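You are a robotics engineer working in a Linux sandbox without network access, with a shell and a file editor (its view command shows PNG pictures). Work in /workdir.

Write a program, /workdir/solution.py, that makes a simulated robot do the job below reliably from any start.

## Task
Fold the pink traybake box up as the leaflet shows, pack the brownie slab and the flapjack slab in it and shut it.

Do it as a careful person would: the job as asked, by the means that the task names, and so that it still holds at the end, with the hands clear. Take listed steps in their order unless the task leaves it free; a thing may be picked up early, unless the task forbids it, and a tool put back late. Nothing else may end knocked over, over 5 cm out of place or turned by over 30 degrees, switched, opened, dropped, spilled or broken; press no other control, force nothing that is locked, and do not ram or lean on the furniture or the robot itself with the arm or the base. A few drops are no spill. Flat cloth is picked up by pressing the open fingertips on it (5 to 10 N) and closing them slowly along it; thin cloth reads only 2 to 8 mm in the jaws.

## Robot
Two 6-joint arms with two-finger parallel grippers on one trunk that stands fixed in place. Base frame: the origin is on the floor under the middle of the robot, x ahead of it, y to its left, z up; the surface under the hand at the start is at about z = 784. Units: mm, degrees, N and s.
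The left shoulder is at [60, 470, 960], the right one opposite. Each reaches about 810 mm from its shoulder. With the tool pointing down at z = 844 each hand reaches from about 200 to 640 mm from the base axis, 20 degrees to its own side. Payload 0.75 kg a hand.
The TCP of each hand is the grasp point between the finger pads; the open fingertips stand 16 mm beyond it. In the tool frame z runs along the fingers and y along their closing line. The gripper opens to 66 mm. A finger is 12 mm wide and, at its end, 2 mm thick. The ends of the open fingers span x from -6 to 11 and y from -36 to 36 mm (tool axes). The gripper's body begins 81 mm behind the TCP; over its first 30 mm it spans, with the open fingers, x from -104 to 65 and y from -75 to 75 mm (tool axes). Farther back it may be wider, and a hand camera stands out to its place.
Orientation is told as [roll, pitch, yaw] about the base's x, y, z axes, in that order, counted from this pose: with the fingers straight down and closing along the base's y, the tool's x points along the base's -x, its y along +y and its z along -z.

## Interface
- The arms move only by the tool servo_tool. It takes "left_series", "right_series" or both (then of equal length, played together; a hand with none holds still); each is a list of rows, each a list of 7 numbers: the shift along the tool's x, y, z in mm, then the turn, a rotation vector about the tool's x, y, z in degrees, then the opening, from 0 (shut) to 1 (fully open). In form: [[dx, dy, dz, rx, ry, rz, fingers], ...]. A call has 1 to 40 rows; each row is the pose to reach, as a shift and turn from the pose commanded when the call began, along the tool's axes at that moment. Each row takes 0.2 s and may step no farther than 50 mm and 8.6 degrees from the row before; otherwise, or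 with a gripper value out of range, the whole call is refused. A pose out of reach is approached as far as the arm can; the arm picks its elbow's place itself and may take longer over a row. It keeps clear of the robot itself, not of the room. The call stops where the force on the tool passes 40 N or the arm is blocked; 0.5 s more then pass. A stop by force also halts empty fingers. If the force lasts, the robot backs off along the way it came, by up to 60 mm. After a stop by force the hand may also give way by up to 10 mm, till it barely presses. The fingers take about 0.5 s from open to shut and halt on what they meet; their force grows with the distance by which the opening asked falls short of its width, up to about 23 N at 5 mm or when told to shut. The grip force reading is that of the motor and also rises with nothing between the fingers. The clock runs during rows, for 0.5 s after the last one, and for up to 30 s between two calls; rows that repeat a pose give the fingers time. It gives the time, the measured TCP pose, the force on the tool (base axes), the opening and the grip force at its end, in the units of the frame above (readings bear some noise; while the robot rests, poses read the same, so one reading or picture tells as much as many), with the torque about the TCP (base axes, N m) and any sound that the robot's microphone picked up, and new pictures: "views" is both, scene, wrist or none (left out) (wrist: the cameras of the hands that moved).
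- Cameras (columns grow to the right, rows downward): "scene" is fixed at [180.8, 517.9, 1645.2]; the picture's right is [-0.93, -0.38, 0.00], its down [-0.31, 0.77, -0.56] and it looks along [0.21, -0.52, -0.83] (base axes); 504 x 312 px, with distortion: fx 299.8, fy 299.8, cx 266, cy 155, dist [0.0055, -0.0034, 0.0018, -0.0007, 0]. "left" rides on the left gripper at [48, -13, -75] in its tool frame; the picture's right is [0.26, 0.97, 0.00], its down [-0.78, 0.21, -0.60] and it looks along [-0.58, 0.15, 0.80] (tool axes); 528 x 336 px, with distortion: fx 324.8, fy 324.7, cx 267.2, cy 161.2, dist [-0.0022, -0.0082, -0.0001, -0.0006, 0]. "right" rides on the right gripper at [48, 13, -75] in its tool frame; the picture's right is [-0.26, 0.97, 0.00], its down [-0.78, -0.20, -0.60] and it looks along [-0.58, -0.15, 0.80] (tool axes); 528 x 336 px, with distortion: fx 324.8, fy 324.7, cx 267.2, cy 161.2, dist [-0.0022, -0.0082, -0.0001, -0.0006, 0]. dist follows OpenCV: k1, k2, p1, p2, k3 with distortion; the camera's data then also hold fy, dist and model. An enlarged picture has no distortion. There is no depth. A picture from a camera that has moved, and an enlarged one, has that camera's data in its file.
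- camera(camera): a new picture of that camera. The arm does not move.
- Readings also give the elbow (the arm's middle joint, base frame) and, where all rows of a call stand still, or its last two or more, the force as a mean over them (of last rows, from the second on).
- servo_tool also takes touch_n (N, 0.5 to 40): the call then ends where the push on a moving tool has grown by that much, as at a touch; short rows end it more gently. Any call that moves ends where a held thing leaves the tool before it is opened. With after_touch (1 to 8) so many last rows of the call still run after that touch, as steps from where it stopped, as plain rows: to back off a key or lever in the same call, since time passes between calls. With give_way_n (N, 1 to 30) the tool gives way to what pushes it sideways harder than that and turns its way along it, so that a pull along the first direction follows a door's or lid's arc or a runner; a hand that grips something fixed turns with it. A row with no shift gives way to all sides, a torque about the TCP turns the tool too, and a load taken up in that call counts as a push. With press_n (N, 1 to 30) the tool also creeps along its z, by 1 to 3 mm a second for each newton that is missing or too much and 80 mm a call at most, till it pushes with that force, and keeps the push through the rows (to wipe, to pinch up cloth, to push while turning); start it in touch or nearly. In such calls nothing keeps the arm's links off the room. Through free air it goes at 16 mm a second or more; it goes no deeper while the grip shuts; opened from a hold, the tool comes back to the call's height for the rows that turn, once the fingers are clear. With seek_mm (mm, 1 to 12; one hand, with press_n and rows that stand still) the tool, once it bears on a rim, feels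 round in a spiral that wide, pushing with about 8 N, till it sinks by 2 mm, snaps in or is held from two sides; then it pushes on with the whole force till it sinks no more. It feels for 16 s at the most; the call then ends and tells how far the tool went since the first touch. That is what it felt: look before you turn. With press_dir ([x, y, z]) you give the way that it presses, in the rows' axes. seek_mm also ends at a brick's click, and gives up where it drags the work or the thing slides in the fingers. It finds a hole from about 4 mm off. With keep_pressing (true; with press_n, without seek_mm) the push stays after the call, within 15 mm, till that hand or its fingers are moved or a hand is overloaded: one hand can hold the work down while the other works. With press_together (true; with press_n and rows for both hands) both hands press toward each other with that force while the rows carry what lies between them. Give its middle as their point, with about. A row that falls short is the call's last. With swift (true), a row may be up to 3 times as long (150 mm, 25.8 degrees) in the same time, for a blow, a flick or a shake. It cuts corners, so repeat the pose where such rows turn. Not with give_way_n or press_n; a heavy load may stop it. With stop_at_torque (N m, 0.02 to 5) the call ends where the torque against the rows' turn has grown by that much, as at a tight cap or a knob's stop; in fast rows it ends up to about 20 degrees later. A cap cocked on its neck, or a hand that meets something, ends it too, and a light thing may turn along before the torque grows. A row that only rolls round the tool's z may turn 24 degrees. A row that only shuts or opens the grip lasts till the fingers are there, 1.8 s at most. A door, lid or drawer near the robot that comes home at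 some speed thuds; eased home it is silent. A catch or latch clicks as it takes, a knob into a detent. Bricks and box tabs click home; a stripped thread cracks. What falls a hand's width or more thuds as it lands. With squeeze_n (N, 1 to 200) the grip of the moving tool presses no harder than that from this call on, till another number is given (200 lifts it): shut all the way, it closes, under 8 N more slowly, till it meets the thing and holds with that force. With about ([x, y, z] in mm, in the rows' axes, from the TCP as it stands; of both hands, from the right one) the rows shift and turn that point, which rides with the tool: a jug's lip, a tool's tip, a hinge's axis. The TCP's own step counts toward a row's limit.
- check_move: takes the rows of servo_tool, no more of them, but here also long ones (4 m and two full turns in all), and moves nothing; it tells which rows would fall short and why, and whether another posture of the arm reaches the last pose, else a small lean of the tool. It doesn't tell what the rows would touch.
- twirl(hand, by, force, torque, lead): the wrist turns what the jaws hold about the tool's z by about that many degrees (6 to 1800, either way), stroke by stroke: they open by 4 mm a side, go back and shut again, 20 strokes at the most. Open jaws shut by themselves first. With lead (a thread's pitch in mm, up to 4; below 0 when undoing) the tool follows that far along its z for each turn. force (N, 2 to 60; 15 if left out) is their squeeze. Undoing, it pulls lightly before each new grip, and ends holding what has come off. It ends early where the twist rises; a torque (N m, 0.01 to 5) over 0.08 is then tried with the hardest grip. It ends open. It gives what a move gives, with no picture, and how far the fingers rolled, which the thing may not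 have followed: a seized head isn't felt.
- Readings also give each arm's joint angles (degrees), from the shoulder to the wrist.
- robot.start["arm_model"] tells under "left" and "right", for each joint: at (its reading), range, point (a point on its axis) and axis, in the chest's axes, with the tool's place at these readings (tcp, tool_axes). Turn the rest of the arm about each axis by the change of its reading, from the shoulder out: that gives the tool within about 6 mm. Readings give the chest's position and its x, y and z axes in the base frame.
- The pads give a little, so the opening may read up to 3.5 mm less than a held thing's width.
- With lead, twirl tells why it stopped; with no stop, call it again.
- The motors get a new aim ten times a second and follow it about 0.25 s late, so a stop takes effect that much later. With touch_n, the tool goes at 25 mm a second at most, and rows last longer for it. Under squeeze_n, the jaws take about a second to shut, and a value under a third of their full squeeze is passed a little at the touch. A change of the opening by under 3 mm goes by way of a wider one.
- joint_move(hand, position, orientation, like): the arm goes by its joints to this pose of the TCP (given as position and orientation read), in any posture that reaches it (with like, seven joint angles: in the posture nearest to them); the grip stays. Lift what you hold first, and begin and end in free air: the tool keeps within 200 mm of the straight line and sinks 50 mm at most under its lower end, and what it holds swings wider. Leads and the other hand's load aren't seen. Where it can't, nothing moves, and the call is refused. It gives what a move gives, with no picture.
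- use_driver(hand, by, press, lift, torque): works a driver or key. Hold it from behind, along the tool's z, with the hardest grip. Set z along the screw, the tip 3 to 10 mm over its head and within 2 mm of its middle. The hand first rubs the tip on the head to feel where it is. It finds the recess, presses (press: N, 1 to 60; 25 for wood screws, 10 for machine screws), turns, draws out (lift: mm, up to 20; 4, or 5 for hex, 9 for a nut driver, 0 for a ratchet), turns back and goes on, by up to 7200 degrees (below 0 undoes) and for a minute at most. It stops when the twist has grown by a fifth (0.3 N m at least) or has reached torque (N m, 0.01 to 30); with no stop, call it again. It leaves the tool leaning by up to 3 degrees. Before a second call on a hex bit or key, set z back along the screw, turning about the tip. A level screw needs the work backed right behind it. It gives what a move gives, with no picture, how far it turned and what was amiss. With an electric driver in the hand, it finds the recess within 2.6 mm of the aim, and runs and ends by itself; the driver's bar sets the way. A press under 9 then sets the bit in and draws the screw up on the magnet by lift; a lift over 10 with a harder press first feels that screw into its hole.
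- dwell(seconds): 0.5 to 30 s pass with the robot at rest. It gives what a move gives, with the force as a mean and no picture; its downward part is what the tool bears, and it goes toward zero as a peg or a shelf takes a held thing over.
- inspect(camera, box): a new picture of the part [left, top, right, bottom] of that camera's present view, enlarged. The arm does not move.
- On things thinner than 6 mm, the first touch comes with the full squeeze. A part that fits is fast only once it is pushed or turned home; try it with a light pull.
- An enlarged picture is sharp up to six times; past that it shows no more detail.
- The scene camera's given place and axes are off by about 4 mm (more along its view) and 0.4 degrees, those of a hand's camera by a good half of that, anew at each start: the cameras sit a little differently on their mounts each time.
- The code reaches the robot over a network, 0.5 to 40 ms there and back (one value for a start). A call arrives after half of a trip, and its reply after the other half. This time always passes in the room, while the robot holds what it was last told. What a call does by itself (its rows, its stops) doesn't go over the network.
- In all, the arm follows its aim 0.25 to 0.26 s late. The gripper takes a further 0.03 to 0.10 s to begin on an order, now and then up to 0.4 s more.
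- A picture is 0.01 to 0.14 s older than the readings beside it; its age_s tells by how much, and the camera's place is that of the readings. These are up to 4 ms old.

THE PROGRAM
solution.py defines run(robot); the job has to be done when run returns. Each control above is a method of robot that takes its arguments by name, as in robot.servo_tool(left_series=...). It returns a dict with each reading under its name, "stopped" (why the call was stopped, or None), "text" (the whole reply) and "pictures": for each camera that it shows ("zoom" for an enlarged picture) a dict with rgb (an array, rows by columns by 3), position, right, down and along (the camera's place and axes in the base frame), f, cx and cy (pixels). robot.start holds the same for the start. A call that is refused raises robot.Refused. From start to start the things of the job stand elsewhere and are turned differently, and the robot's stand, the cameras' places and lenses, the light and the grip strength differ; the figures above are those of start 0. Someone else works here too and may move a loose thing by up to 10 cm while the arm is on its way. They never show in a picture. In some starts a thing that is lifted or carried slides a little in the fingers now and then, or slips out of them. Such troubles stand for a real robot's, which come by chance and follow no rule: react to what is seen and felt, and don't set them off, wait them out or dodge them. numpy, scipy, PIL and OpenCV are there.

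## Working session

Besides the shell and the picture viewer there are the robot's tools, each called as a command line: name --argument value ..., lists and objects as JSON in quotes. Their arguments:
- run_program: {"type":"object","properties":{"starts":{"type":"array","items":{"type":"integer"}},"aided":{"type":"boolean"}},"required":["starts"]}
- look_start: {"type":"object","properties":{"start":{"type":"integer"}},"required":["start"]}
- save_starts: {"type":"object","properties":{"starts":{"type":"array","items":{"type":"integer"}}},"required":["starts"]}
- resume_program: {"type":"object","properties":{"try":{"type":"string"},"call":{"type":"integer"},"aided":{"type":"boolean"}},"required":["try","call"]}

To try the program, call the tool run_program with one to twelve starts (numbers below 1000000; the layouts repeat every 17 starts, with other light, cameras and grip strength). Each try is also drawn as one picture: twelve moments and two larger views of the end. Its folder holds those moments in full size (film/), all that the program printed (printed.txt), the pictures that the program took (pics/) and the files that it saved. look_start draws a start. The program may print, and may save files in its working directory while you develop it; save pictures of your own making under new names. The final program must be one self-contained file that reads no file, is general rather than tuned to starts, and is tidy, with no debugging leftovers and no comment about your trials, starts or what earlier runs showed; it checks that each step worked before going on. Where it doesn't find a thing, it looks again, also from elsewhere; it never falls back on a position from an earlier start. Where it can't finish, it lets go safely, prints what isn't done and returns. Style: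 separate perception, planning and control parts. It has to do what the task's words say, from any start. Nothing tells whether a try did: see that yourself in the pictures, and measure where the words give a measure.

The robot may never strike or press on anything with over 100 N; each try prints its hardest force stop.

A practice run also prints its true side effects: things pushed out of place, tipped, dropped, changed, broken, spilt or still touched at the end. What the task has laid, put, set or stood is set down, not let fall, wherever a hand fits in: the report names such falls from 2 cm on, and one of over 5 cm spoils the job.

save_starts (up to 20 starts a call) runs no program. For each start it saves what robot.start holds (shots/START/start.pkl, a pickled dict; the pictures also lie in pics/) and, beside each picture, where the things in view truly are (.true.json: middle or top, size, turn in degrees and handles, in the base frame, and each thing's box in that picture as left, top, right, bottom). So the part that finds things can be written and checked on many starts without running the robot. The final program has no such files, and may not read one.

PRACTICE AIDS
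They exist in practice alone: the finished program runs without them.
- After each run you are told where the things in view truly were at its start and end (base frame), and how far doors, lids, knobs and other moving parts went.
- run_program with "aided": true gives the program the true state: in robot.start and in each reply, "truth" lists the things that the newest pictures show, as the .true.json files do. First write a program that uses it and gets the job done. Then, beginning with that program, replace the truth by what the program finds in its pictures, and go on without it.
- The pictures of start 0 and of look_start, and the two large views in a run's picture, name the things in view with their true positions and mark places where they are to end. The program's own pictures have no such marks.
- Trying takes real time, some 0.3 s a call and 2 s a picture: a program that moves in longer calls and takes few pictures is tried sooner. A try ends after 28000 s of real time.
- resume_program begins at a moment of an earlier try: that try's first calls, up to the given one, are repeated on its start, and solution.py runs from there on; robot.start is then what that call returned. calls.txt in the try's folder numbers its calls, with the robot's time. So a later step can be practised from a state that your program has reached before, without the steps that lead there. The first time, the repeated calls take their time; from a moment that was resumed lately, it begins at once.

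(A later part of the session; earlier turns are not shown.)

View /workdir/runs/002_start13/film.png

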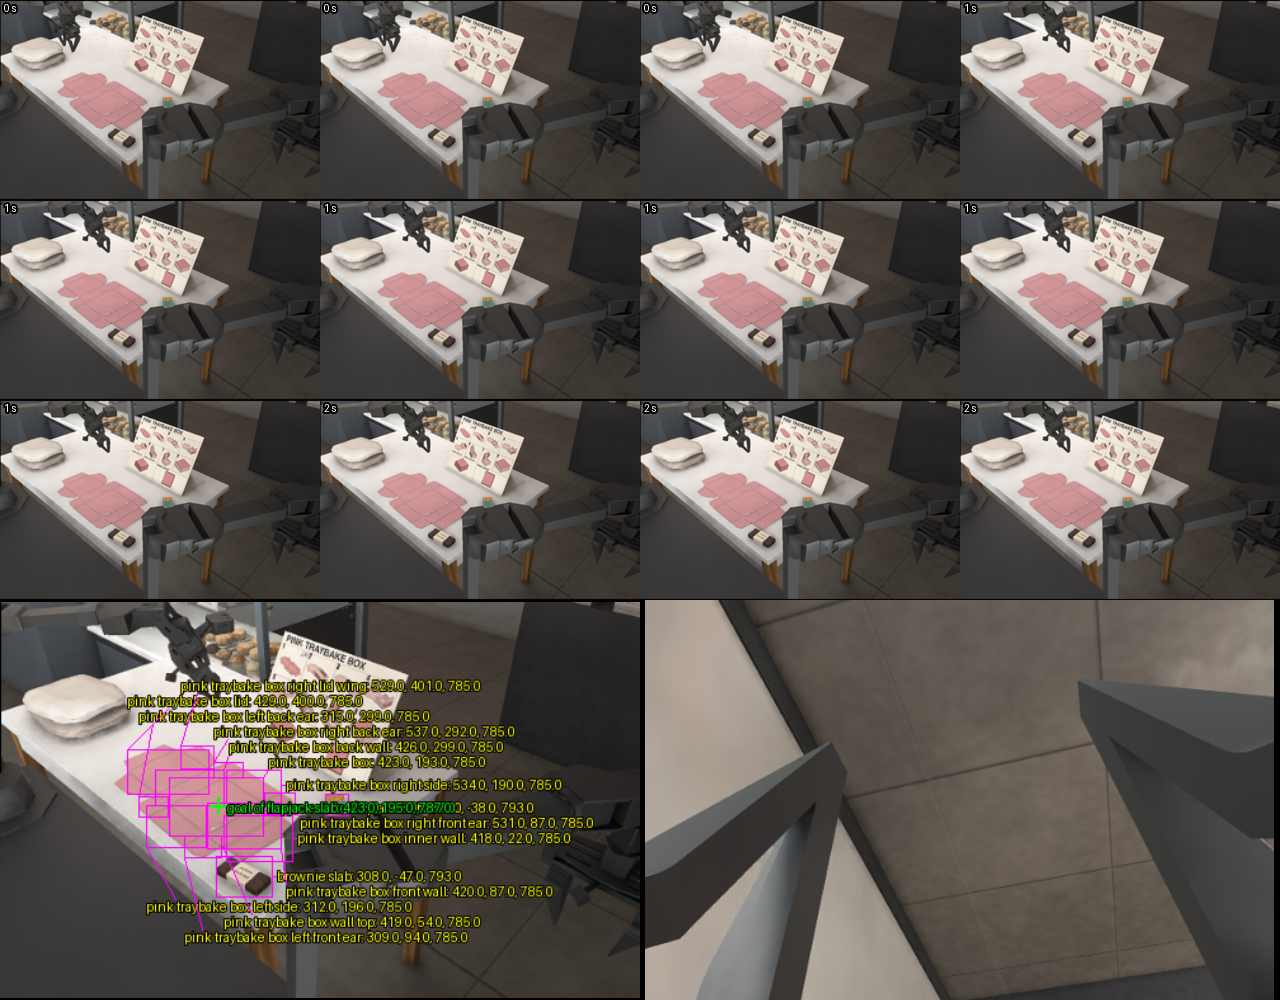

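```bash
cd /workdir && cat > mont.py <<'EOF'
import sys,cv2,numpy as np,glob,os
def mont(files,out,cols=3,rot=False,scale=1.0):
    ims=[]
    for f in files:
        im=cv2.imread(f)
        if rot: im=im[::-1,::-1].copy()
        if scale!=1: im=cv2.resize(im,None,fx=scale,fy=scale,interpolation=cv2.INTER_AREA if scale<1 else cv2.INTER_CUBIC)
        cv2.putText(im,os.path.basename(f)[:-4],(3,14),0,0.5,(0,255,255),1)
        ims.append(im)
    H=max(i.shape[0] for i in ims);W=max(i.shape[1] for i in ims)
    rows=(len(ims)+cols-1)//cols
    o=np.zeros((H*rows,W*cols,3),np.uint8)
    for k,i in enumerate(ims): o[k//cols*H:k//cols*H+i.shape[0],k%cols*W:k%cols*W+i.shape[1]]=i
    cv2.imwrite(out,o)
if __name__=='__main__':
    a=sys.argv[1:]
    rot='-r' in a; a=[x for x in a if x!='-r']
    cols=3;scale=1.0
    for x in list(a):
        if x.startswith('-c'): cols=int(x[2:]); a.remove(x)
        if x.startswith('-s'): scale=float(x[2:]); a.remove(x)
    mont(a,'/workdir/pics/m.png',cols,rot,scale)
EOF
python3 mont.py -r runs/002_start13/pics/003_left.png runs/002_start13/pics/00[5-9]_zoom.png runs/002_start13/pics/010_zoom.png
```

```text
(no output)
```

View /workdir/pics/m.png

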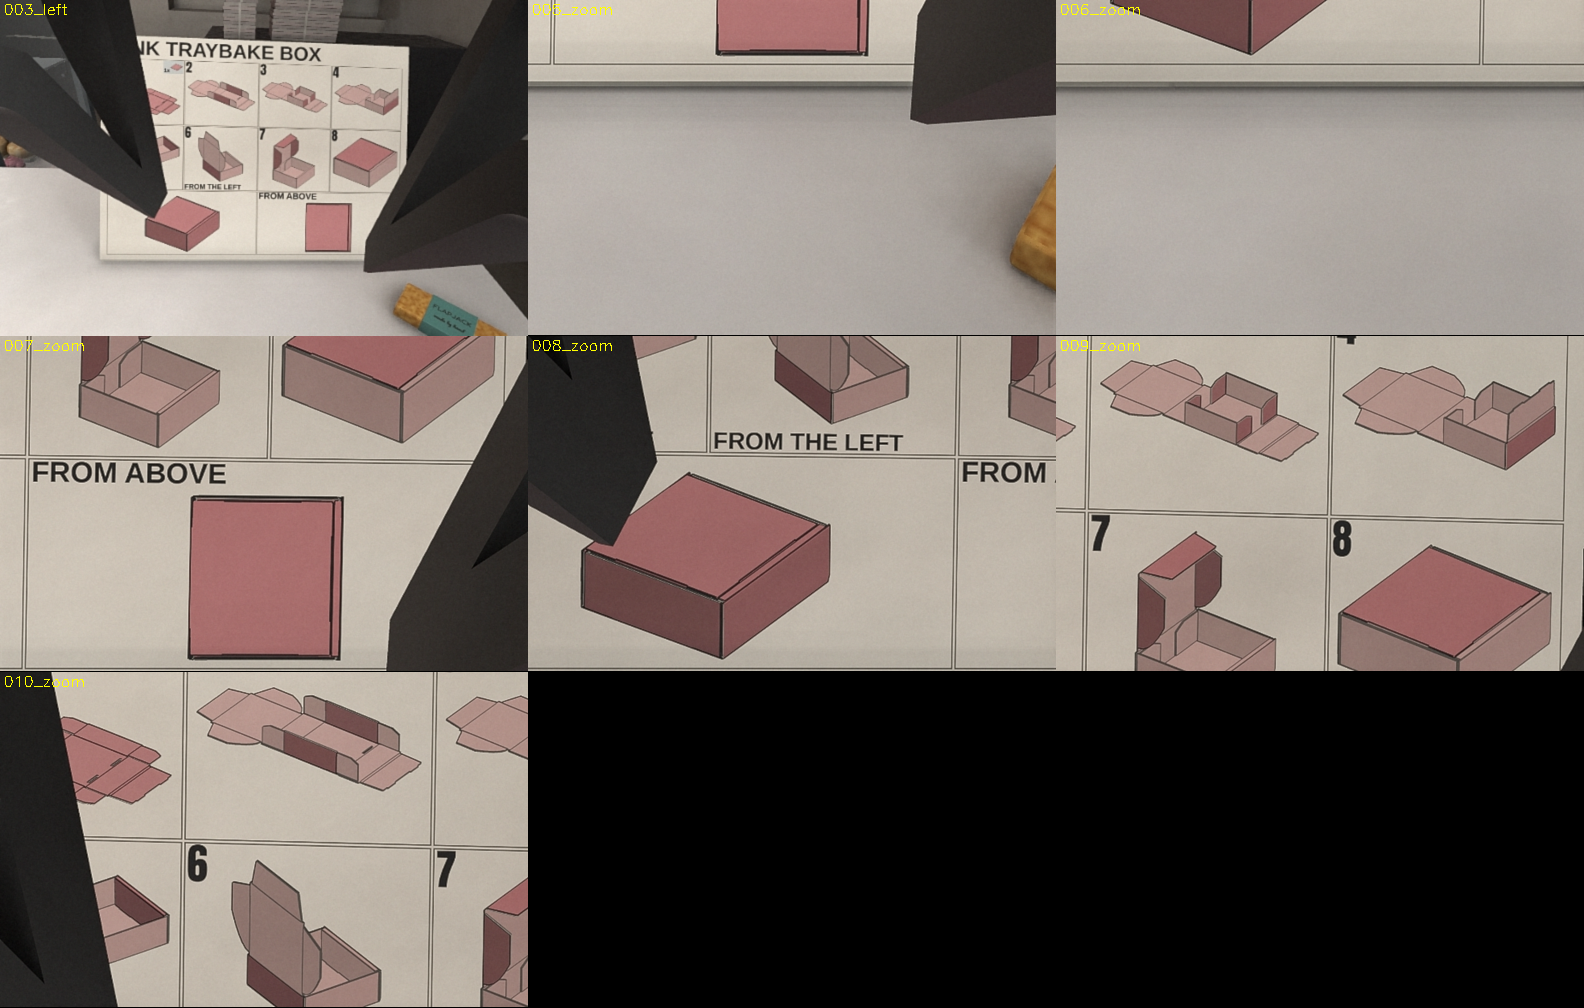

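```bash
cd /workdir && cat > solution.py <<'EOF'
import numpy as np
def run(robot):
    r=robot.joint_move(hand='left',position=[450,250,1080],orientation=[0,-15,-15]); print(r['text'])
    r=robot.joint_move(hand='left',position=[450,230,1100],orientation=[0,-45,-15]); print(r['text'])
    r=robot.camera(camera='left')
    for y in (90,145):
        for x in (170,235,300,365):
            r=robot.inspect(camera='left',box=[x-10,y,x+90,y+70])
    r=robot.joint_move(hand='left',position=[423,180,1100],orientation=[0,35,0]); print(r['text'])
    r=robot.camera(camera='left')
    for y in (30,150):
        for x in (0,170,340):
            r=robot.inspect(camera='left',box=[x,y,x+188,y+140])
    r=robot.inspect(camera='scene',box=[60,0,230,140])
EOF
```

```text
(no output)
```

run_program --starts '[13]'

```text
start 13: the program crashed; ended at 3 s after 12 calls; force stops 0; side effects: none; picture: runs/003_start13/film.png
truly, at the start (base frame, mm): pink traybake box middle [423.0, 193.0, 785.0], turned -2.0 degrees; brownie slab middle [308.0, -47.0, 793.0], turned 98.0 degrees; pink traybake box inside top [423.0, 195.0, 787.0], turned -2.0 degrees; flapjack slab middle [595.0, -38.0, 793.0], turned -132.0 degrees; pink traybake box left back ear middle [315.0, 299.0, 785.0], turned to 0.0 degrees (shut 90.0, open 0.0); pink traybake box left side middle [312.0, 196.0, 785.0], turned to -0.0 degrees (shut 90.0, open 0.0); pink traybake box back wall middle [426.0, 299.0, 785.0], turned to -0.0 degrees (shut 90.0, open 0.0); pink traybake box left lid wing middle [330.0, 407.0, 785.0], turned to 0.0 degrees (shut 90.0, open 0.0); pink traybake box lid middle [429.0, 400.0, 785.0], turned to 0.0 degrees (shut 90.0, open 0.0); pink traybake box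 left front ear middle [309.0, 94.0, 785.0], turned to -0.0 degrees (shut 90.0, open 0.0); pink traybake box front wall middle [420.0, 87.0, 785.0], turned to -0.0 degrees (shut 90.0, open 0.0); pink traybake box right back ear middle [537.0, 292.0, 785.0], turned to 0.0 degrees (shut 90.0, open 0.0); pink traybake box right side middle [534.0, 190.0, 785.0], turned to -0.0 degrees (shut 90.0, open 0.0); pink traybake box wall top middle [419.0, 54.0, 785.0], turned to -0.0 degrees (shut 90.0, open 0.0); pink traybake box right lid wing middle [529.0, 401.0, 785.0], turned to 0.0 degrees (shut 90.0, open 0.0); pink traybake box lid flap middle [432.0, 496.0, 785.0], turned to 0.0 degrees (shut 90.0, open 0.0)
truly, at the end (base frame, mm): pink traybake box middle [423.0, 193.0, 785.0], turned -2.0 degrees; brownie slab middle [308.0, -47.0, 793.0], turned 98.0 degrees; pink traybake box inside top [423.0, 195.0, 787.0], turned -2.0 degrees; flapjack slab middle [595.0, -38.0, 793.0], turned -132.0 degrees; pink traybake box back wall middle [426.0, 299.0, 785.0], turned to -0.0 degrees (shut 90.0, open 0.0); pink traybake box right side middle [534.0, 190.0, 785.0], turned to -0.0 degrees (shut 90.0, open 0.0); pink traybake box right back ear middle [537.0, 292.0, 785.0], turned to 0.0 degrees (shut 90.0, open 0.0); pink traybake box left side middle [312.0, 196.0, 785.0], turned to -0.0 degrees (shut 90.0, open 0.0); pink traybake box front wall middle [420.0, 87.0, 785.0], turned to -0.0 degrees (shut 90.0, open 0.0); pink traybake box left back ear middle [315.0, 299.0, 785.0], turned to 0.0 degrees (shut 90.0, open 0.0); pink traybake box right front ear middle [531.0, 87.0, 785.0], turned to -0.0 degrees (shut 90.0, open 0.0); pink traybake box lid middle [429.0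, 400.0, 785.0], turned to 0.0 degrees (shut 90.0, open 0.0); pink traybake box wall top middle [419.0, 54.0, 785.0], turned to -0.0 degrees (shut 90.0, open 0.0); pink traybake box right lid wing middle [529.0, 401.0, 785.0], turned to 0.0 degrees (shut 90.0, open 0.0); pink traybake box left front ear middle [309.0, 94.0, 785.0], turned to -0.0 degrees (shut 90.0, open 0.0); pink traybake box inner wall middle [418.0, 22.0, 785.0], turned to -0.0 degrees (shut 90.0, open 0.0)
truly, parts that move: pink traybake box left back ear turns from 90 (shut) to 0 (open) degrees: 0 at the start, 0 to 0 on the way, 0 at the end; pink traybake box left side turns from 90 (shut) to 0 (open) degrees: -0 at the start, -0 to -0 on the way, -0 at the end; pink traybake box back wall turns from 90 (shut) to 0 (open) degrees: -0 at the start, -0 to -0 on the way, -0 at the end; pink traybake box left lid wing turns from 90 (shut) to 0 (open) degrees: 0 at the start, 0 to 0 on the way, 0 at the end; pink traybake box lid turns from 90 (shut) to 0 (open) degrees: 0 at the start, 0 to 0 on the way, 0 at the end; pink traybake box left front ear turns from 90 (shut) to 0 (open) degrees: -0 at the start, -0 to -0 on the way, -0 at the end; pink traybake box front wall turns from 90 (shut) to 0 (open) degrees: -0 at the start, -0 to -0 on the way, -0 at the end; pink traybake box right back ear turns from 90 (shut) to 0 (open) degrees: 0 at the start, 0 to 0 on the way, 0 at the end
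clock: 1.1
left_position: [446.4, 251.2, 1071.9]
left_orientation: [0.1, -13.5, -14.7]
left_force: [-4.1, 1.2, -2.6]
left_wrist_torque: [0.02, 0.09, 0.01]
left_grip_width: 65.9
left_finger_force: 0.2
left_joint angles: [31.3, 7.8, 0.0, 78.9, -4.0, 80.4, 16.7]
left_elbow: [144.9, 418.0, 1248.9]
right_position: [374.8, -652.2, 1063.0]
right_orientation: [0.8, 1.3, -0.2]
right_force: [0.2, 0.0, 0.1]
right_wrist_torque: [0.03, 0.06, -0.03]
right_grip_width: 65.9
right_finger_force: 0.1
right_joint angles: [-30.1, 1.8, 0.0, 87.2, 0.0, 92.5, -29.9]
right_elbow: [119.9, -505.0, 1258.2]
chest position: [0.1, -0.1, 960.0]
chest axes: [[1.0, 0.0, 0.0], [0.0, 1.0, 0.0], [0.0, 0.0, 1.0]]
clock: 2.5
left_position: [451.6, 229.1, 1086.9]
left_orientation: [0.7, -43.2, -15.2]
left_force: [4.0, -4.3, 1.6]
left_wrist_torque: [0.03, 0.06, 0.05]
left_grip_width: 65.9
left_finger_force: 0.0
left_joint angles: [38.7, -4.9, 0.0, 100.9, -23.1, 45.9, 34.1]
left_elbow: [85.9, 448.9, 1263.9]
right_position: [374.8, -652.3, 1063.0]
right_orientation: [0.8, 1.3, -0.2]
right_force: [-0.2, -0.7, 0.2]
right_wrist_torque: [-0.01, 0.07, 0.0]
right_grip_width: 65.9
right_finger_force: 0.1
right_joint angles: [-30.1, 1.8, 0.0, 87.2, 0.0, 92.5, -29.9]
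right_elbow: [119.9, -505.0, 1258.2]
chest position: [0.1, -0.1, 960.0]
chest axes: [[1.0, 0.0, 0.0], [0.0, 1.0, 0.0], [0.0, 0.0, 1.0]]
Traceback (most recent call last):
  File "solution.py", line 9, in run
    r=robot.joint_move(hand='left',position=[423,180,1100],orientation=[0,35,0]); print(r['text'])
Refused: it found no way there; nothing moved
```

```bash
cd /workdir && python3 mont.py -r runs/003_start13/pics/003_left.png runs/003_start13/pics/0*_zoom.png
```

```text
(no output)
```

View /workdir/pics/m.png

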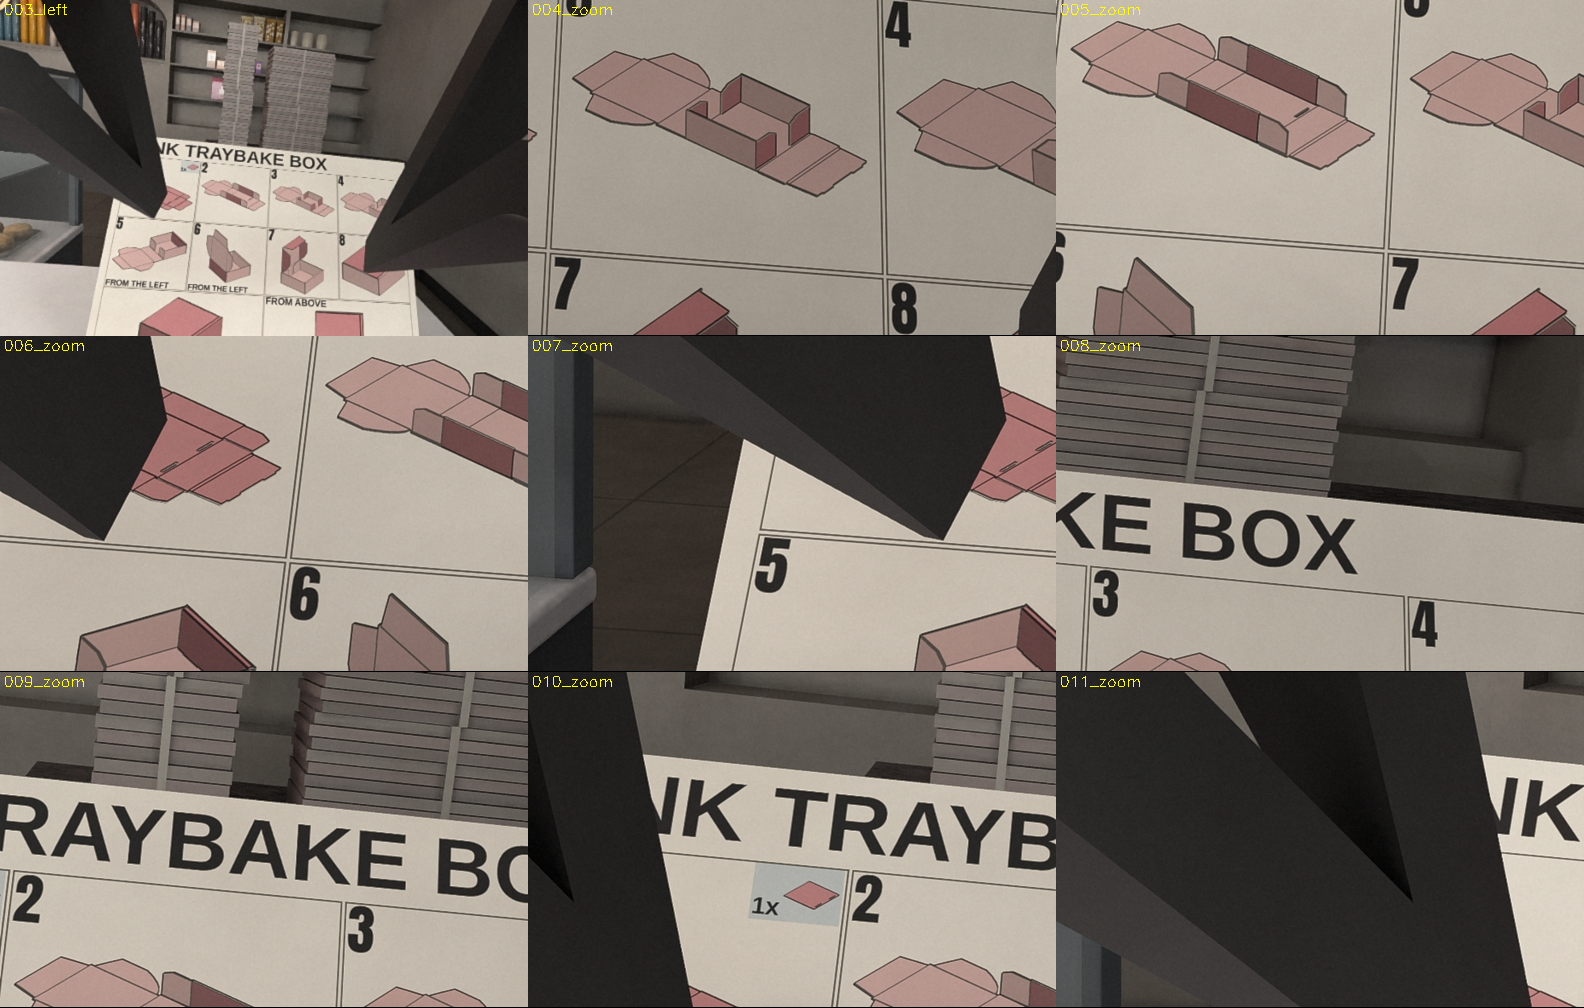

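```bash
cd /workdir && cat > geo.py <<'EOF'
import pickle,json,numpy as np,collections
acc=collections.defaultdict(lambda: collections.defaultdict(list))
for s in range(17):
    T={}
    for c in ['scene','left','right']:
        for t in json.load(open(f'shots/{s}/pics/000_{c}.true.json'))['things']: T[t['name']]=t
    b=T['pink traybake box']; c=np.array(b['centre'])
    a=[T.get('pink traybake box '+n) for n in ['lid flap','lid']]; a=[x for x in a if x][0]
    f=[T.get('pink traybake box '+n) for n in ['inner wall','wall top','front wall']]; f=[x for x in f if x][0]
    d=np.array(a['centre'])-np.array(f['centre']); yaw=np.arctan2(d[1],d[0])-np.pi/2
    R=np.array([[np.cos(yaw),-np.sin(yaw),0],[np.sin(yaw),np.cos(yaw),0],[0,0,1]])
    for n,t in T.items():
        if 'pivot' in t:
            acc[n]['c'].append(R.T@(t['centre']-c)); acc[n]['p'].append(R.T@(t['pivot']-c)); acc[n]['a'].append(R.T@t['axis'])
            if 'handles' in t: acc[n]['h'].append(R.T@(t['handles'][0]-c))
np.set_printoptions(precision=1,suppress=True)
for n,v in acc.items(): print(n[18:],{k:np.mean(x,0) for k,x in v.items()}, np.std(v['c'],0))
from scipy.spatial.transform import Rotation as Ro
np.set_printoptions(precision=3,suppress=True)
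for s in (0,1):
  d=pickle.load(open(f'shots/{s}/start.pkl','rb'))
  for h in ('left','right'):
    m=d['arm_model'][h]
    P=np.array(m['point']);A=np.array(m['axis']);tcp=np.array(m['tcp']);R=np.array(m['tool_axes']).T
    for j in range(7):
        if j==2: continue
        r=Ro.from_rotvec(A[j]/np.linalg.norm(A[j])*np.radians(-m['at'][j])).as_matrix()
        P[j+1:]=(P[j+1:]-P[j])@r.T+P[j];A[j+1:]=A[j+1:]@r.T;tcp=r@(tcp-P[j])+P[j];R=r@R
    print(h,np.round(P,1).tolist(),np.round(A,2).tolist(),tcp,np.round(R,3).tolist())
EOF
python3 geo.py
```

```text
left front ear {'c': array([-110.9, -102.9,    0. ]), 'p': array([-111.6,  -73.3,    0. ]), 'a': array([-1., -0.,  0.]), 'h': array([ -99.4, -125.3,    0. ])} [0.4 0.4 0. ]
inner wall {'c': array([   0.1, -171.8,    0. ]), 'p': array([   0.1, -142.5,    0. ]), 'a': array([-1., -0.,  0.]), 'h': array([   0.3, -192.7,    0. ])} [0.4 0.2 0. ]
wall top {'c': array([   0.1, -139.2,    0. ]), 'p': array([   0. , -135.6,    0. ]), 'a': array([-1., -0.,  0.])} [0.4 0.2 0. ]
front wall {'c': array([   0.2, -106.2,    0. ]), 'p': array([  0.2, -76.7,   0. ]), 'a': array([-1., -0.,  0.])} [0.5 0.4 0. ]
left side {'c': array([-111.1,   -0.1,    0. ]), 'p': array([-81.4,  -0.1,   0. ]), 'a': array([-0.,  1.,  0.])} [0.3 0.5 0. ]
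left back ear {'c': array([-110.9,  102.5,    0. ]), 'p': array([-111.7,   73.1,    0. ]), 'a': array([1., 0., 0.]), 'h': array([-99.4, 125. ,   0. ])} [0.3 0.4 0. ]
left lid wing {'c': array([-99.3, 210.7,   0. ]), 'p': array([-77. , 207.2,   0. ]), 'a': array([-0.,  1.,  0.]), 'h': array([-119.8,  225. ,    0. ])} [0.5 0.4 0. ]
back wall {'c': array([  0.1, 106.3,   0. ]), 'p': array([ 0.1, 76.5,  0. ]), 'a': array([1., 0., 0.])} [0.4 0.4 0. ]
lid {'c': array([  0.1, 207.3,   0. ]), 'p': array([  0.1, 135.6,   0. ]), 'a': array([1., 0., 0.])} [0.4 0.3 0. ]
right front ear {'c': array([ 111.1, -102.6,    0. ]), 'p': array([111.9, -73.2,   0. ]), 'a': array([-1., -0.,  0.]), 'h': array([ 106.9, -125.2,    0. ])} [0.4 0.4 0. ]
lid flap {'c': array([  0.1, 303.5,   0. ]), 'p': array([  0.1, 278.7,   0. ]), 'a': array([1., 0., 0.]), 'h': array([  0.4, 321.9,   0. ])} [0.5 0.4 0. ]
right side {'c': array([111.2,   0. ,   0. ]), 'p': array([81.6, -0.1,  0. ]), 'a': array([ 0., -1.,  0.])} [0.4 0.3 0. ]
right back ear {'c': array([111.1, 102.5,   0. ]), 'p': array([111.7,  73.1,   0. ]), 'a': array([1., 0., 0.]), 'h': array([106.8, 125.1,   0. ])} [0.4 0.4 0. ]
right lid wing {'c': array([ 99.5, 210.8,   0. ]), 'p': array([ 77.1, 207.5,   0. ]), 'a': array([ 0., -1.,  0.]), 'h': array([120.1, 225.3,   0. ])} [0.4 0.3 0. ]
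left [[60.0, 470.0, -48.0], [60.0, 470.0, 0.0], [60.0, 470.0, 0.0], [119.6, 470.0, 300.0], [119.6, 470.0, 500.0], [119.6, 469.9, 600.0], [119.6, 470.0, 704.7]] [[0.0, 0.0, -1.0], [0.0, 1.0, 0.0], [0.0, 0.0, 0.0], [0.0, 1.0, 0.0], [-0.0, -0.0, -1.0], [0.0, 1.0, -0.0], [0.0, -0.0, -1.0]] [119.512 470.021 799.719] [[1.0, 0.001, -0.001], [-0.001, 1.0, 0.0], [0.001, 0.0, 1.0]]
right [[60.0, -470.0, -48.1], [60.0, -470.0, -0.0], [60.0, -470.0, -0.0], [119.5, -470.0, 300.0], [119.6, -470.0, 500.0], [119.6, -470.0, 600.0], [119.5, -470.0, 704.8]] [[0.0, 0.0, 1.0], [0.0, 1.0, 0.0], [0.0, 0.0, 0.0], [0.0, 1.0, 0.0], [0.0, 0.0, 1.0], [0.0, 1.0, -0.0], [0.0, 0.0, 1.0]] [ 119.467 -469.985  799.699] [[1.0, -0.001, -0.001], [0.001, 1.0, 0.0], [0.001, -0.0, 1.0]]
left [[60.0, 470.0, -48.1], [60.0, 470.0, 0.0], [60.0, 470.0, 0.0], [119.5, 470.1, 300.0], [119.5, 470.0, 500.0], [119.5, 470.0, 600.0], [119.5, 470.0, 704.8]] [[0.0, 0.0, -1.0], [0.0, 1.0, 0.0], [0.0, 0.0, 0.0], [0.0, 1.0, -0.0], [0.0, -0.0, -1.0], [-0.0, 1.0, -0.0], [-0.0, -0.0, -1.0]] [119.455 469.991 799.748] [[1.0, 0.001, -0.001], [-0.001, 1.0, 0.0], [0.001, 0.0, 1.0]]
right [[60.0, -470.0, -48.0], [60.0, -470.0, 0.0], [60.0, -470.0, 0.0], [119.6, -470.0, 300.0], [119.6, -469.9, 500.0], [119.6, -470.0, 600.0], [119.6, -470.0, 704.8]] [[0.0, 0.0, 1.0], [0.0, 1.0, 0.0], [0.0, 0.0, 0.0], [0.0, 1.0, -0.0], [-0.0, -0.0, 1.0], [0.0, 1.0, 0.0], [-0.0, -0.0, 1.0]] [ 119.518 -469.926  799.706] [[1.0, -0.001, -0.001], [0.001, 1.0, -0.0], [0.001, -0.0, 1.0]]
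```

```bash
cd /workdir && cat > dev/ctl.py <<'EOF'
LOG=[]
def frame(z,y):
    z=unit(z); y=np.asarray(y,float); y=unit(y-z*(y@z)); return np.column_stack([np.cross(y,z),y,z])
class Rig:
    def __init__(s,robot,state=None):
        s.robot=robot; s.r=robot.start
        s.cmd={h:[s.pos(h),s.rot(h),min(1,s.r[h+'_grip_width']/66)] for h in ('left','right')}
        if state: s.cmd={h:[np.array(v[0]),np.array(v[1]),v[2]] for h,v in state.items()}
        s.n=0
    def pos(s,h): return np.array(s.r[h+'_position'])
    def rot(s,h): return from_rpy(s.r[h+'_orientation'])
    def rec(s,r,tag):
        s.n+=1
        LOG.append({'tag':tag,'n':s.n,'r':{k:v for k,v in r.items() if k not in('text',)},'read':{k:v for k,v in s.r.items() if k not in('text','pictures','truth')},'cmd':{h:[np.array(v[0]),np.array(v[1]),v[2]] for h,v in s.cmd.items()}})
    def save(s): pickle.dump(LOG,open('log.pkl','wb'))
    def show(s,hs,tag=''):
        for h in hs:
            print(s.n,tag,h[0],'t%.1f'%s.r['clock'],'p',s.pos(h),'err',s.pos(h)-s.cmd[h][0],np.degrees(Rot.from_matrix(s.rot(h)@s.cmd[h][1].T).as_rotvec()),'F',s.r[h+'_force'],'w',s.r[h+'_grip_width'],s.r['stopped'] or '', s.r.get('sound',''))
    def jm(s,h,p,R):
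        s.r=s.robot.joint_move(hand=h,position=[float(x) for x in p],orientation=[float(x) for x in to_rpy(R)])
        s.cmd[h][0]=np.array(p,float); s.cmd[h][1]=R
        s.rec(s.r,'jm'); s.show([h],'jm')
    def go(s,left=None,right=None,v=30,w=8,tag='',**kw):
        """each hand: list of (p,R,g) key poses (None keeps); same count for both hands"""
        ways={h:x for h,x in (('left',left),('right',right)) if x}
        K=len(next(iter(ways.values()))); cur={h:list(s.cmd[h]) for h in ways}; rows={h:[] for h in ways}
        for k in range(K):
            nxt={h:[np.array(a,float) if a is not None else c for a,c in zip(ways[h][k],cur[h])] for h in ways}
            rv={h:Rot.from_matrix(cur[h][1].T@nxt[h][1]).as_rotvec() for h in ways}
            n=max(1,*[int(np.ceil(max(np.linalg.norm(nxt[h][0]-cur[h][0])/v,np.degrees(np.linalg.norm(rv[h]))/w))) for h in ways])
            for i in range(1,n+1):
                for h in ways:
                    t=i/n; rows[h].append([cur[h][0]+t*(nxt[h][0]-cur[h][0]),cur[h][1]@Rot.from_rotvec(rv[h]*t).as_matrix(),float(cur[h][2]+t*(nxt[h][2]-cur[h][2]))])
            cur=nxt
        N=len(next(iter(rows.values())))
        for a in range(0,N,40):
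            args={}
            for h in ways:
                p0,R0,_=s.cmd[h]
                args[h+'_series']=[[*map(float,R0.T@(p-p0)),*map(float,np.degrees(Rot.from_matrix(R0.T@R).as_rotvec())),float(np.clip(g,0,1))] for p,R,g in rows[h][a:a+40]]
            k2=dict(kw)
            if a+40<N: k2.pop('views',None)
            s.r=s.robot.servo_tool(**args,**k2)
            for h in ways: s.cmd[h]=list(rows[h][min(N,a+40)-1])
            if s.r['stopped']:
                s.show(ways,tag)
                for h in ways: s.cmd[h][0]=s.pos(h); s.cmd[h][1]=s.rot(h)
                s.rec(s.r,tag)
                return s.r
            s.rec(s.r,tag)
        s.show(ways,tag)
        return s.r
    def cam(s,c,tag=''):
        r=s.robot.camera(camera=c); s.rec(r,tag); s.tell(r); return r['pictures'][c]
    def zoom(s,c,box,tag=''):
        r=s.robot.inspect(camera=c,box=[int(round(x)) for x in box]); s.rec(r,tag); s.tell(r); return r['pictures']['zoom']
    def tell(s,r):
        if r.get('truth'):
            s.truth={t['name'].replace('pink traybake box ','').replace('pink traybake ',''):t for t in r['truth']}
            b=s.truth.get('box')
            print('   ',s.n,'truth',b and (b['centre'],b['yaw'],b['tilt']),' '.join(sorted(''.join(w[0] for w in n.split()).upper()+'=%d'%t['now'] for n,t in s.truth.items() if 'now' in t and abs(t['now'])>0.5)))
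def project(cam,P):
    d=np.asarray(P,float)-cam['position']; z=d@cam['along']
    return np.stack([cam['cx']+cam['f']*(d@cam['right'])/z,cam['cy']+cam['f']*(d@cam['down'])/z],-1)
def run(robot):
    g=Rig(robot,globals().get('STATE'))
    try: main(g)
    finally: g.save()
EOF
cat > dev/e1.py <<'EOF'
def main(g):
    # blank from above
    g.jm('right',[380,-400,1000],DOWN)
    g.jm('left',[440,260,980],DOWN)
    g.go(left=[(None,None,0)],right=[(None,None,1)])
    for y in (330,230,130):
        g.go(left=[([400,y,960],from_rpy([0,10,0]),0)]); g.cam('left')
    g.go(left=[([380,30,930],from_rpy([0,0,0]),0)]); g.cam('left')
    g.go(left=[([380,300,1000],from_rpy([0,0,0]),0)])
    g.go(right=[([420,-130,960],from_rpy([0,10,0]),0)]); g.cam('right')
    g.go(right=[([420,-60,960],from_rpy([10,5,0]),0)]); g.cam('right')
    g.go(right=[([360,-120,1000],DOWN,1)])
    # left camera looks at the right gripper
    g.go(left=[([380,90,1000],rz(-90)@from_rpy([0,-53,0]),1)])
    for a,op in ((0,1),(45,1),(90,1),(90,0),(-90,0),(-45,0)):
        g.go(right=[(None,rz(a)@DOWN,op),(None,None,op)])
        c=g.cam('left'); u=project(c,g.pos('right')+[0,0,40]); g.zoom('left',[u[0]-125,u[1]-80,u[0]+125,u[1]+80])
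EOF
cat dev/kin.py dev/ctl.py dev/e1.py > solution.py
```

```text
(no output)
```

run_program --starts '[11]' --aided true

```text
start 11: the program ran to its end; ended at 34 s after 36 calls; force stops 0; side effects: none; picture: runs/004_start11/film.png
truly, at the start (base frame, mm): pink traybake box middle [455.0, 19.0, 785.0], turned -4.0 degrees; brownie slab middle [311.0, -239.0, 793.0], turned 87.0 degrees; pink traybake box inside top [455.0, 21.0, 787.0], turned -4.0 degrees; flapjack slab middle [487.0, -266.0, 793.0], turned -16.0 degrees; pink traybake box left side middle [344.0, 28.0, 785.0], turned to -0.0 degrees (shut 90.0, open 0.0); pink traybake box left back ear middle [352.0, 130.0, 785.0], turned to 0.0 degrees (shut 90.0, open 0.0); pink traybake box inner wall middle [442.0, -152.0, 785.0], turned to 0.0 degrees (shut 90.0, open 0.0); pink traybake box wall top middle [444.0, -120.0, 785.0], turned to -0.0 degrees (shut 90.0, open 0.0); pink traybake box left front ear middle [336.0, -75.0, 785.0], turned to -0.0 degrees (shut 90.0, open 0.0); pink traybake box left lid wing middle [372.0, 237.0, 785.0], turned to 0.0 degrees (shut 90.0, open 0.0); pink traybake box back wall middle [463.0, 125.0, 785.0], turned to -0.0 degrees (shut 90.0, open 0.0); pink traybake box front wall middle [447.0, -87.0, 785.0], turned to -0.0 degrees (shut 90.0, open 0.0); pink traybake box lid middle [471.0, 226.0, 785.0], turned to 0.0 degrees (shut 90.0, open 0.0); pink traybake box right front ear middle [558.0, -92.0, 785.0], turned to -0.0 degrees (shut 90.0, open 0.0); pink traybake box right side middle [566.0, 10.0, 785.0], turned to -0.0 degrees (shut 90.0, open 0.0); pink traybake box right back ear middle [574.0, 113.0, 785.0], turned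 to 0.0 degrees (shut 90.0, open 0.0)
truly, at the end (base frame, mm): pink traybake box middle [455.0, 19.0, 785.0], turned -4.0 degrees; brownie slab middle [311.0, -239.0, 793.0], turned 87.0 degrees; pink traybake box inside top [455.0, 21.0, 787.0], turned -4.0 degrees; flapjack slab middle [487.0, -266.0, 793.0], turned -16.0 degrees; pink traybake box left front ear middle [336.0, -75.0, 785.0], turned to -0.0 degrees (shut 90.0, open 0.0); pink traybake box left back ear middle [352.0, 130.0, 785.0], turned to 0.0 degrees (shut 90.0, open 0.0); pink traybake box wall top middle [444.0, -120.0, 785.0], turned to -0.0 degrees (shut 90.0, open 0.0); pink traybake box left side middle [344.0, 28.0, 785.0], turned to -0.0 degrees (shut 90.0, open 0.0); pink traybake box inner wall middle [442.0, -152.0, 785.0], turned to 0.0 degrees (shut 90.0, open 0.0); pink traybake box front wall middle [447.0, -87.0, 785.0], turned to -0.0 degrees (shut 90.0, open 0.0); pink traybake box back wall middle [463.0, 125.0, 785.0], turned to -0.0 degrees (shut 90.0, open 0.0); pink traybake box left lid wing middle [372.0, 237.0, 785.0], turned to 0.0 degrees (shut 90.0, open 0.0); pink traybake box lid middle [471.0, 226.0, 785.0], turned to 0.0 degrees (shut 90.0, open 0.0); pink traybake box right front ear middle [558.0, -92.0, 785.0], turned to -0.0 degrees (shut 90.0, open 0.0); pink traybake box right back ear middle [574.0, 113.0, 785.0], turned to 0.0 degrees (shut 90.0, open 0.0); pink traybake box right side middle [566.0, 10.0, 785.0], turned to -0.0 degrees (shut 90.0, open 0.0)
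truly, parts that move: pink traybake box left side turns from 90 (shut) to 0 (open) degrees: -0 at the start, -0 to -0 on the way, -0 at the end; pink traybake box left back ear turns from 90 (shut) to 0 (open) degrees: 0 at the start, 0 to 0 on the way, 0 at the end; pink traybake box inner wall turns from 90 (shut) to 0 (open) degrees: 0 at the start, 0 to 0 on the way, 0 at the end; pink traybake box wall top turns from 90 (shut) to 0 (open) degrees: -0 at the start, -0 to -0 on the way, -0 at the end; pink traybake box left front ear turns from 90 (shut) to 0 (open) degrees: -0 at the start, -0 to -0 on the way, -0 at the end; pink traybake box left lid wing turns from 90 (shut) to 0 (open) degrees: 0 at the start, 0 to 0 on the way, 0 at the end; pink traybake box back wall turns from 90 (shut) to 0 (open) degrees: -0 at the start, -0 to -0 on the way, -0 at the end; pink traybake box front wall turns from 90 (shut) to 0 (open) degrees: -0 at the start, -0 to -0 on the way, -0 at the end
] [0.8 1.6 0.3] F [4.5, -2.2, -1.0] w 0.0  
3  r t3.6 p [ 379.3 -399.7  992.8] err [-0.7  0.3 -7.2] [-0.1  1.4 -0.3] F [4.7, 0.7, 0.2] w 66.0  
4  l t4.8 p [399.9 328.3 948.3] err [ -0.1  -1.7 -11.7] [ 0.5  1.1 -0.1] F [4.8, -2.2, 0.0] w 0.0  
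    5 truth ([455.0, 19.0, 785.0], -4.0, 0) 
6  l t6.2 p [395.  231.6 952.9] err [-5.   1.6 -7.1] [ 0.7  0.7 -0.3] F [-3.9, 2.5, -1.6] w 0.0  
    7 truth ([455.0, 19.0, 785.0], -4.0, 0) 
8  l t7.6 p [397.7 132.2 952.2] err [-2.3  2.2 -7.8] [ 0.9  0.6 -0.3] F [-5.4, 5.0, -0.7] w 0.0  
    9 truth ([455.0, 19.0, 785.0], -4.0, 0) 
10  l t9.0 p [374.2  32.6 921.8] err [-5.8  2.6 -8.2] [ 1.2  1.3 -0.1] F [-5.3, 5.5, -0.5] w 0.0  
    11 truth ([455.0, 19.0, 785.0], -4.0, 0) 
12  l t11.5 p [381.1 297.6 989.4] err [  1.1  -2.4 -10.6] [0.6 1.1 0.2] F [5.1, -3.1, 0.2] w 0.0  
13  r t14.2 p [ 417.5 -134.3  952.2] err [-2.5 -4.3 -7.8] [-0.9  0.3  0.2] F [-5.5, -4.4, -1.8] w 0.0  
    14 truth ([455.0, 19.0, 785.0], -4.0, 0) 
15  r t15.3 p [416.1 -62.5 950.5] err [-3.9 -2.5 -9.5] [-1.2  1.   0.4] F [-4.9, -5.4, -0.7] w 0.0  
    16 truth ([455.0, 19.0, 785.0], -4.0, 0) 
17  r t16.7 p [ 362.4 -118.2  985. ] err [  2.4   1.8 -15. ] [-1.   1.4 -0.1] F [4.7, 5.0, 0.5] w 66.0  
18  l t20.1 p [379.1  93.5 991.3] err [-0.9  3.5 -8.7] [1.  0.8 0.3] F [-4.5, 2.8, -1.3] w 66.0  
19  r t21.0 p [ 361.3 -119.   984.8] err [  1.3   1.  -15.2] [-1.3  1.3 -0.1] F [3.6, 4.0, 0.6] w 66.0  
    20 truth ([455.0, 19.0, 785.0], -4.0, 0) 
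    21 truth ([455.0, 19.0, 785.0], -4.0, 0) 
22  r t23.0 p [ 359.1 -120.8  985.9] err [ -0.9  -0.8 -14.1] [-1.3  1.3 -0.5] F [3.2, 3.5, 1.0] w 66.0  
    23 truth ([455.0, 19.0, 785.0], -4.0, 0) 
    24 truth ([455.0, 19.0, 785.0], -4.0, 0) 
25  r t25.0 p [ 359.  -120.6  986.3] err [ -1.   -0.6 -13.7] [-1.3  1.3 -0.5] F [3.0, 4.0, 0.3] w 66.0  
    26 truth ([455.0, 19.0, 785.0], -4.0, 0) 
    27 truth ([455.0, 19.0, 785.0], -4.0, 0) 
28  r t26.4 p [ 358.9 -120.7  986.3] err [ -1.1  -0.7 -13.7] [-1.3  1.3 -0.1] F [1.8, 2.9, -0.2] w 0.0  
    29 truth ([455.0, 19.0, 785.0], -4.0, 0) 
    30 truth ([455.0, 19.0, 785.0], -4.0, 0) 
31  r t31.8 p [ 359.3 -120.5  987.9] err [ -0.7  -0.5 -12.1] [-1.2  1.2  0.5] F [1.7, 1.5, 0.0] w 0.0  
    32 truth ([455.0, 19.0, 785.0], -4.0, 0) 
    33 truth ([455.0, 19.0, 785.0], -4.0, 0) 
34  r t33.8 p [ 359.3 -120.5  988.1] err [ -0.7  -0.5 -11.9] [-1.1  1.1 -0.2] F [2.0, 1.8, -0.4] w 0.0  
    35 truth ([455.0, 19.0, 785.0], -4.0, 0) 
    36 truth ([455.0, 19.0, 785.0], -4.0, 0)
```

```bash
cd /workdir && python3 mont.py runs/004_start11/pics/0{05,07,09,11}_left.png runs/004_start11/pics/01[46]_right.png && cp pics/m.png pics/m1.png && python3 - <<'EOF'
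import cv2,glob,numpy as np
ims=[cv2.imread(f)[::-1,::-1] for f in sorted(glob.glob('runs/004_start11/pics/*zoom.png'))]
o=np.vstack([np.hstack(ims[:3]),np.hstack(ims[3:])])
cv2.imwrite('pics/m.png',(255*(o/255.)**0.55).astype('uint8'))
EOF
```

```text
[ WARN:0@0.020] global loadsave.cpp:275 findDecoder imread_('runs/004_start11/pics/007_left.png'): can't open/read file: check file path/integrity
[ WARN:0@0.021] global loadsave.cpp:275 findDecoder imread_('runs/004_start11/pics/009_left.png'): can't open/read file: check file path/integrity
[ WARN:0@0.021] global loadsave.cpp:275 findDecoder imread_('runs/004_start11/pics/011_left.png'): can't open/read file: check file path/integrity
Traceback (most recent call last):
  File "/workdir/mont.py", line 22, in <module>
    mont(a,'/workdir/pics/m.png',cols,rot,scale)
    ~~~~^^^^^^^^^^^^^^^^^^^^^^^^^^^^^^^^^^^^^^^^
  File "/workdir/mont.py", line 10, in mont
    H=max(i.shape[0] for i in ims);W=max(i.shape[1] for i in ims)
  File "/workdir/mont.py", line 10, in <genexpr>
    H=max(i.shape[0] for i in ims);W=max(i.shape[1] for i in ims)
          ^^^^^^^
AttributeError: 'NoneType' object has no attribute 'shape'
```

View /workdir/pics/m1.png

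```text
The path /workdir/pics/m1.png does not exist. Please provide a valid path.
```

View /workdir/pics/m.png

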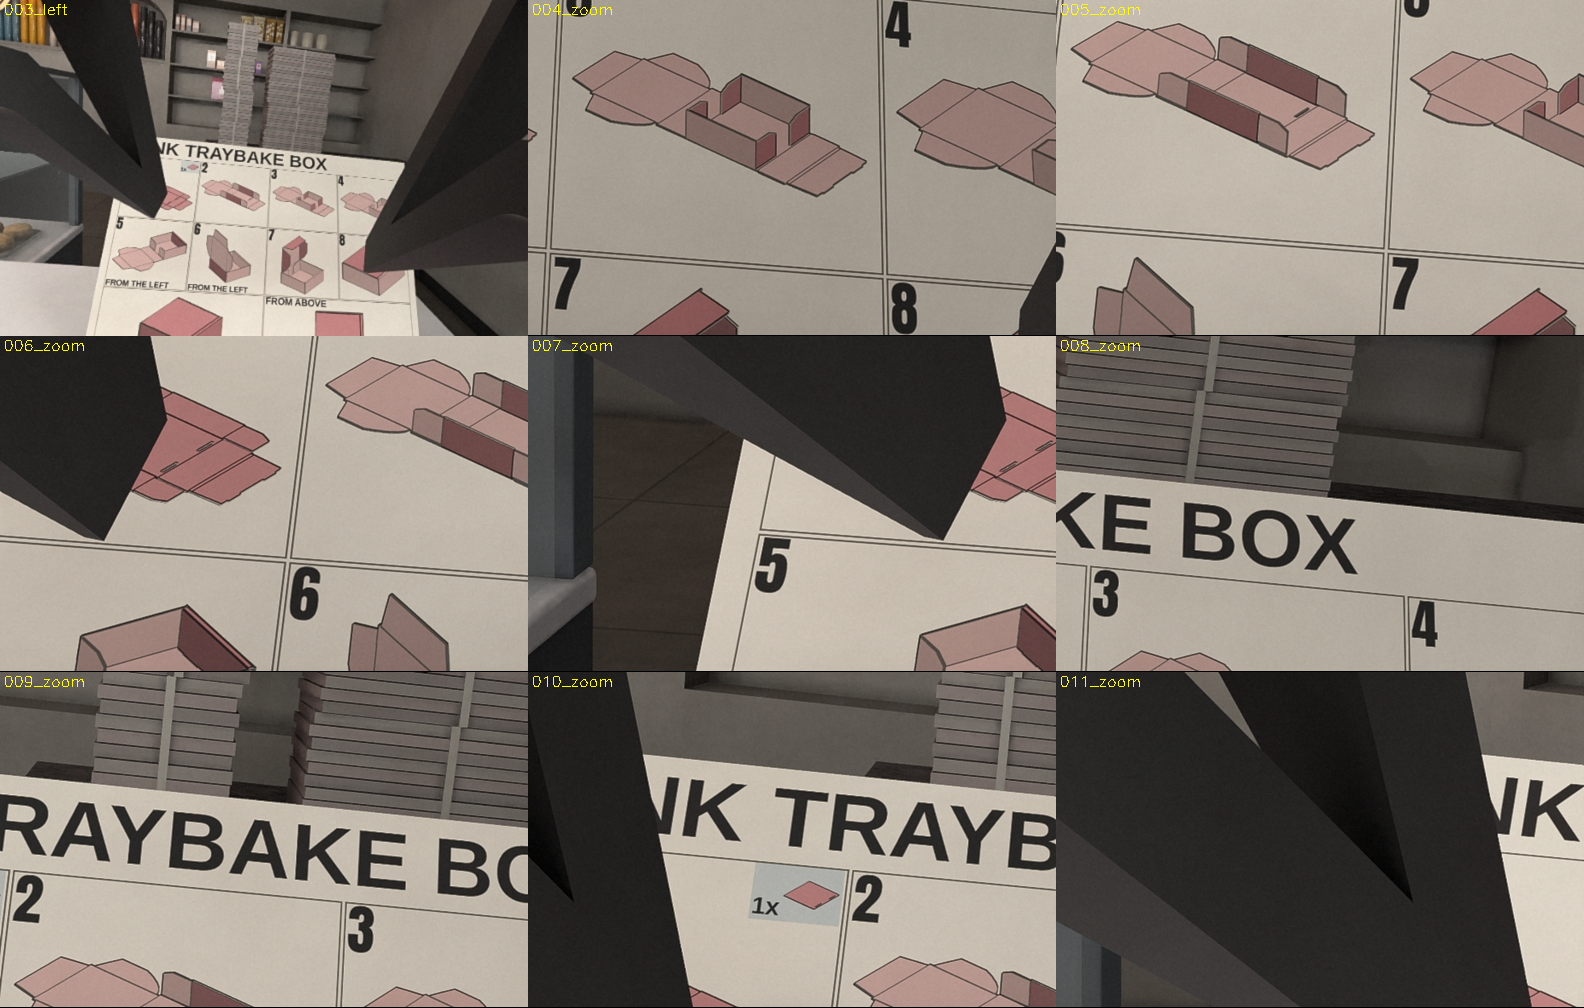

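```bash
cd /workdir && ls runs/004_start11 runs/004_start11/pics | tr '\n' ' ' && cat > lv.py <<'EOF'
"""lv.py RUN [from to] [-cN] [-sS] [-k cam] : montage of logged pictures -> pics/m.png"""
import sys,glob,pickle,cv2,numpy as np
def load(run):
    d=sorted(glob.glob('/workdir/runs/*'))[-1] if run=='last' else glob.glob('/workdir/runs/%03d_*'%int(run))[0]
    f=glob.glob(d+'/**/log.pkl',recursive=True)[0]
    return pickle.load(open(f,'rb'))
def tile(ims,cols,out='/workdir/pics/m.png'):
    H=max(i.shape[0] for i in ims);W=max(i.shape[1] for i in ims)
    cols=min(cols,len(ims)); rows=(len(ims)+cols-1)//cols
    o=np.zeros((H*rows,W*cols,3),np.uint8)
    for k,i in enumerate(ims): o[k//cols*H:k//cols*H+i.shape[0],k%cols*W:k%cols*W+i.shape[1]]=i
    cv2.imwrite(out,o[:,:,::-1])
if __name__=='__main__':
    o={x[1]:x[2:] for x in sys.argv[1:] if x.startswith('-')}; a=[x for x in sys.argv[1:] if not x.startswith('-')]
    L=load(a[0]); lo,hi=(int(a[1]),int(a[2])) if len(a)>2 else (0,1e9)
    ims=[]
    for e in L:
        for c,p in (e['r'].get('pictures') or {}).items():
            if lo<=e['n']<=hi and ('k' not in o or c in o['k'].split(',')) and ('t' not in o or any(t in e['tag'] for t in o['t'].split(','))):
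                im=p['rgb']
                if 'r' in o and p['position'][2]<1300: im=im[::-1,::-1]
                im=(255*(im/255.)**float(o.get('g',0.8))).astype('uint8')
                s=float(o.get('s',1))
                im=cv2.resize(im,None,fx=s,fy=s,interpolation=cv2.INTER_AREA if s<1 else cv2.INTER_CUBIC)
                cv2.putText(im,'%d %s %s'%(e['n'],c,e['tag']),(3,14),0,0.5,(255,255,0),1); ims.append(im)
    print(len(ims)); tile(ims,int(o.get('c',3)),'/workdir/pics/%s.png'%o.get('o','m'))
EOF
python3 lv.py last 0 17 -om1; python3 lv.py last -kzoom -r -g0.55
```

```text
runs/004_start11: calls.txt film film.png log.pkl pics printed.txt solution.py  runs/004_start11/pics: 000_left.json 000_left.png 000_right.json 000_right.png 000_scene.json 000_scene.png 005_left.json 005_left.png 008_left.json 008_left.png 010_left.json 010_left.png 012_left.json 012_left.png 016_right.json 016_right.png 018_right.json 018_right.png 023_left.json 023_left.png 024_zoom.json 024_zoom.png 027_left.json 027_left.png 028_zoom.json 028_zoom.png 030_left.json 030_left.png 031_zoom.json 031_zoom.png 033_left.json 033_left.png 034_zoom.json 034_zoom.png 037_left.json 037_left.png 038_zoom.json 038_zoom.png 040_left.json 040_left.png 041_zoom.json 041_zoom.png 6
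6
```

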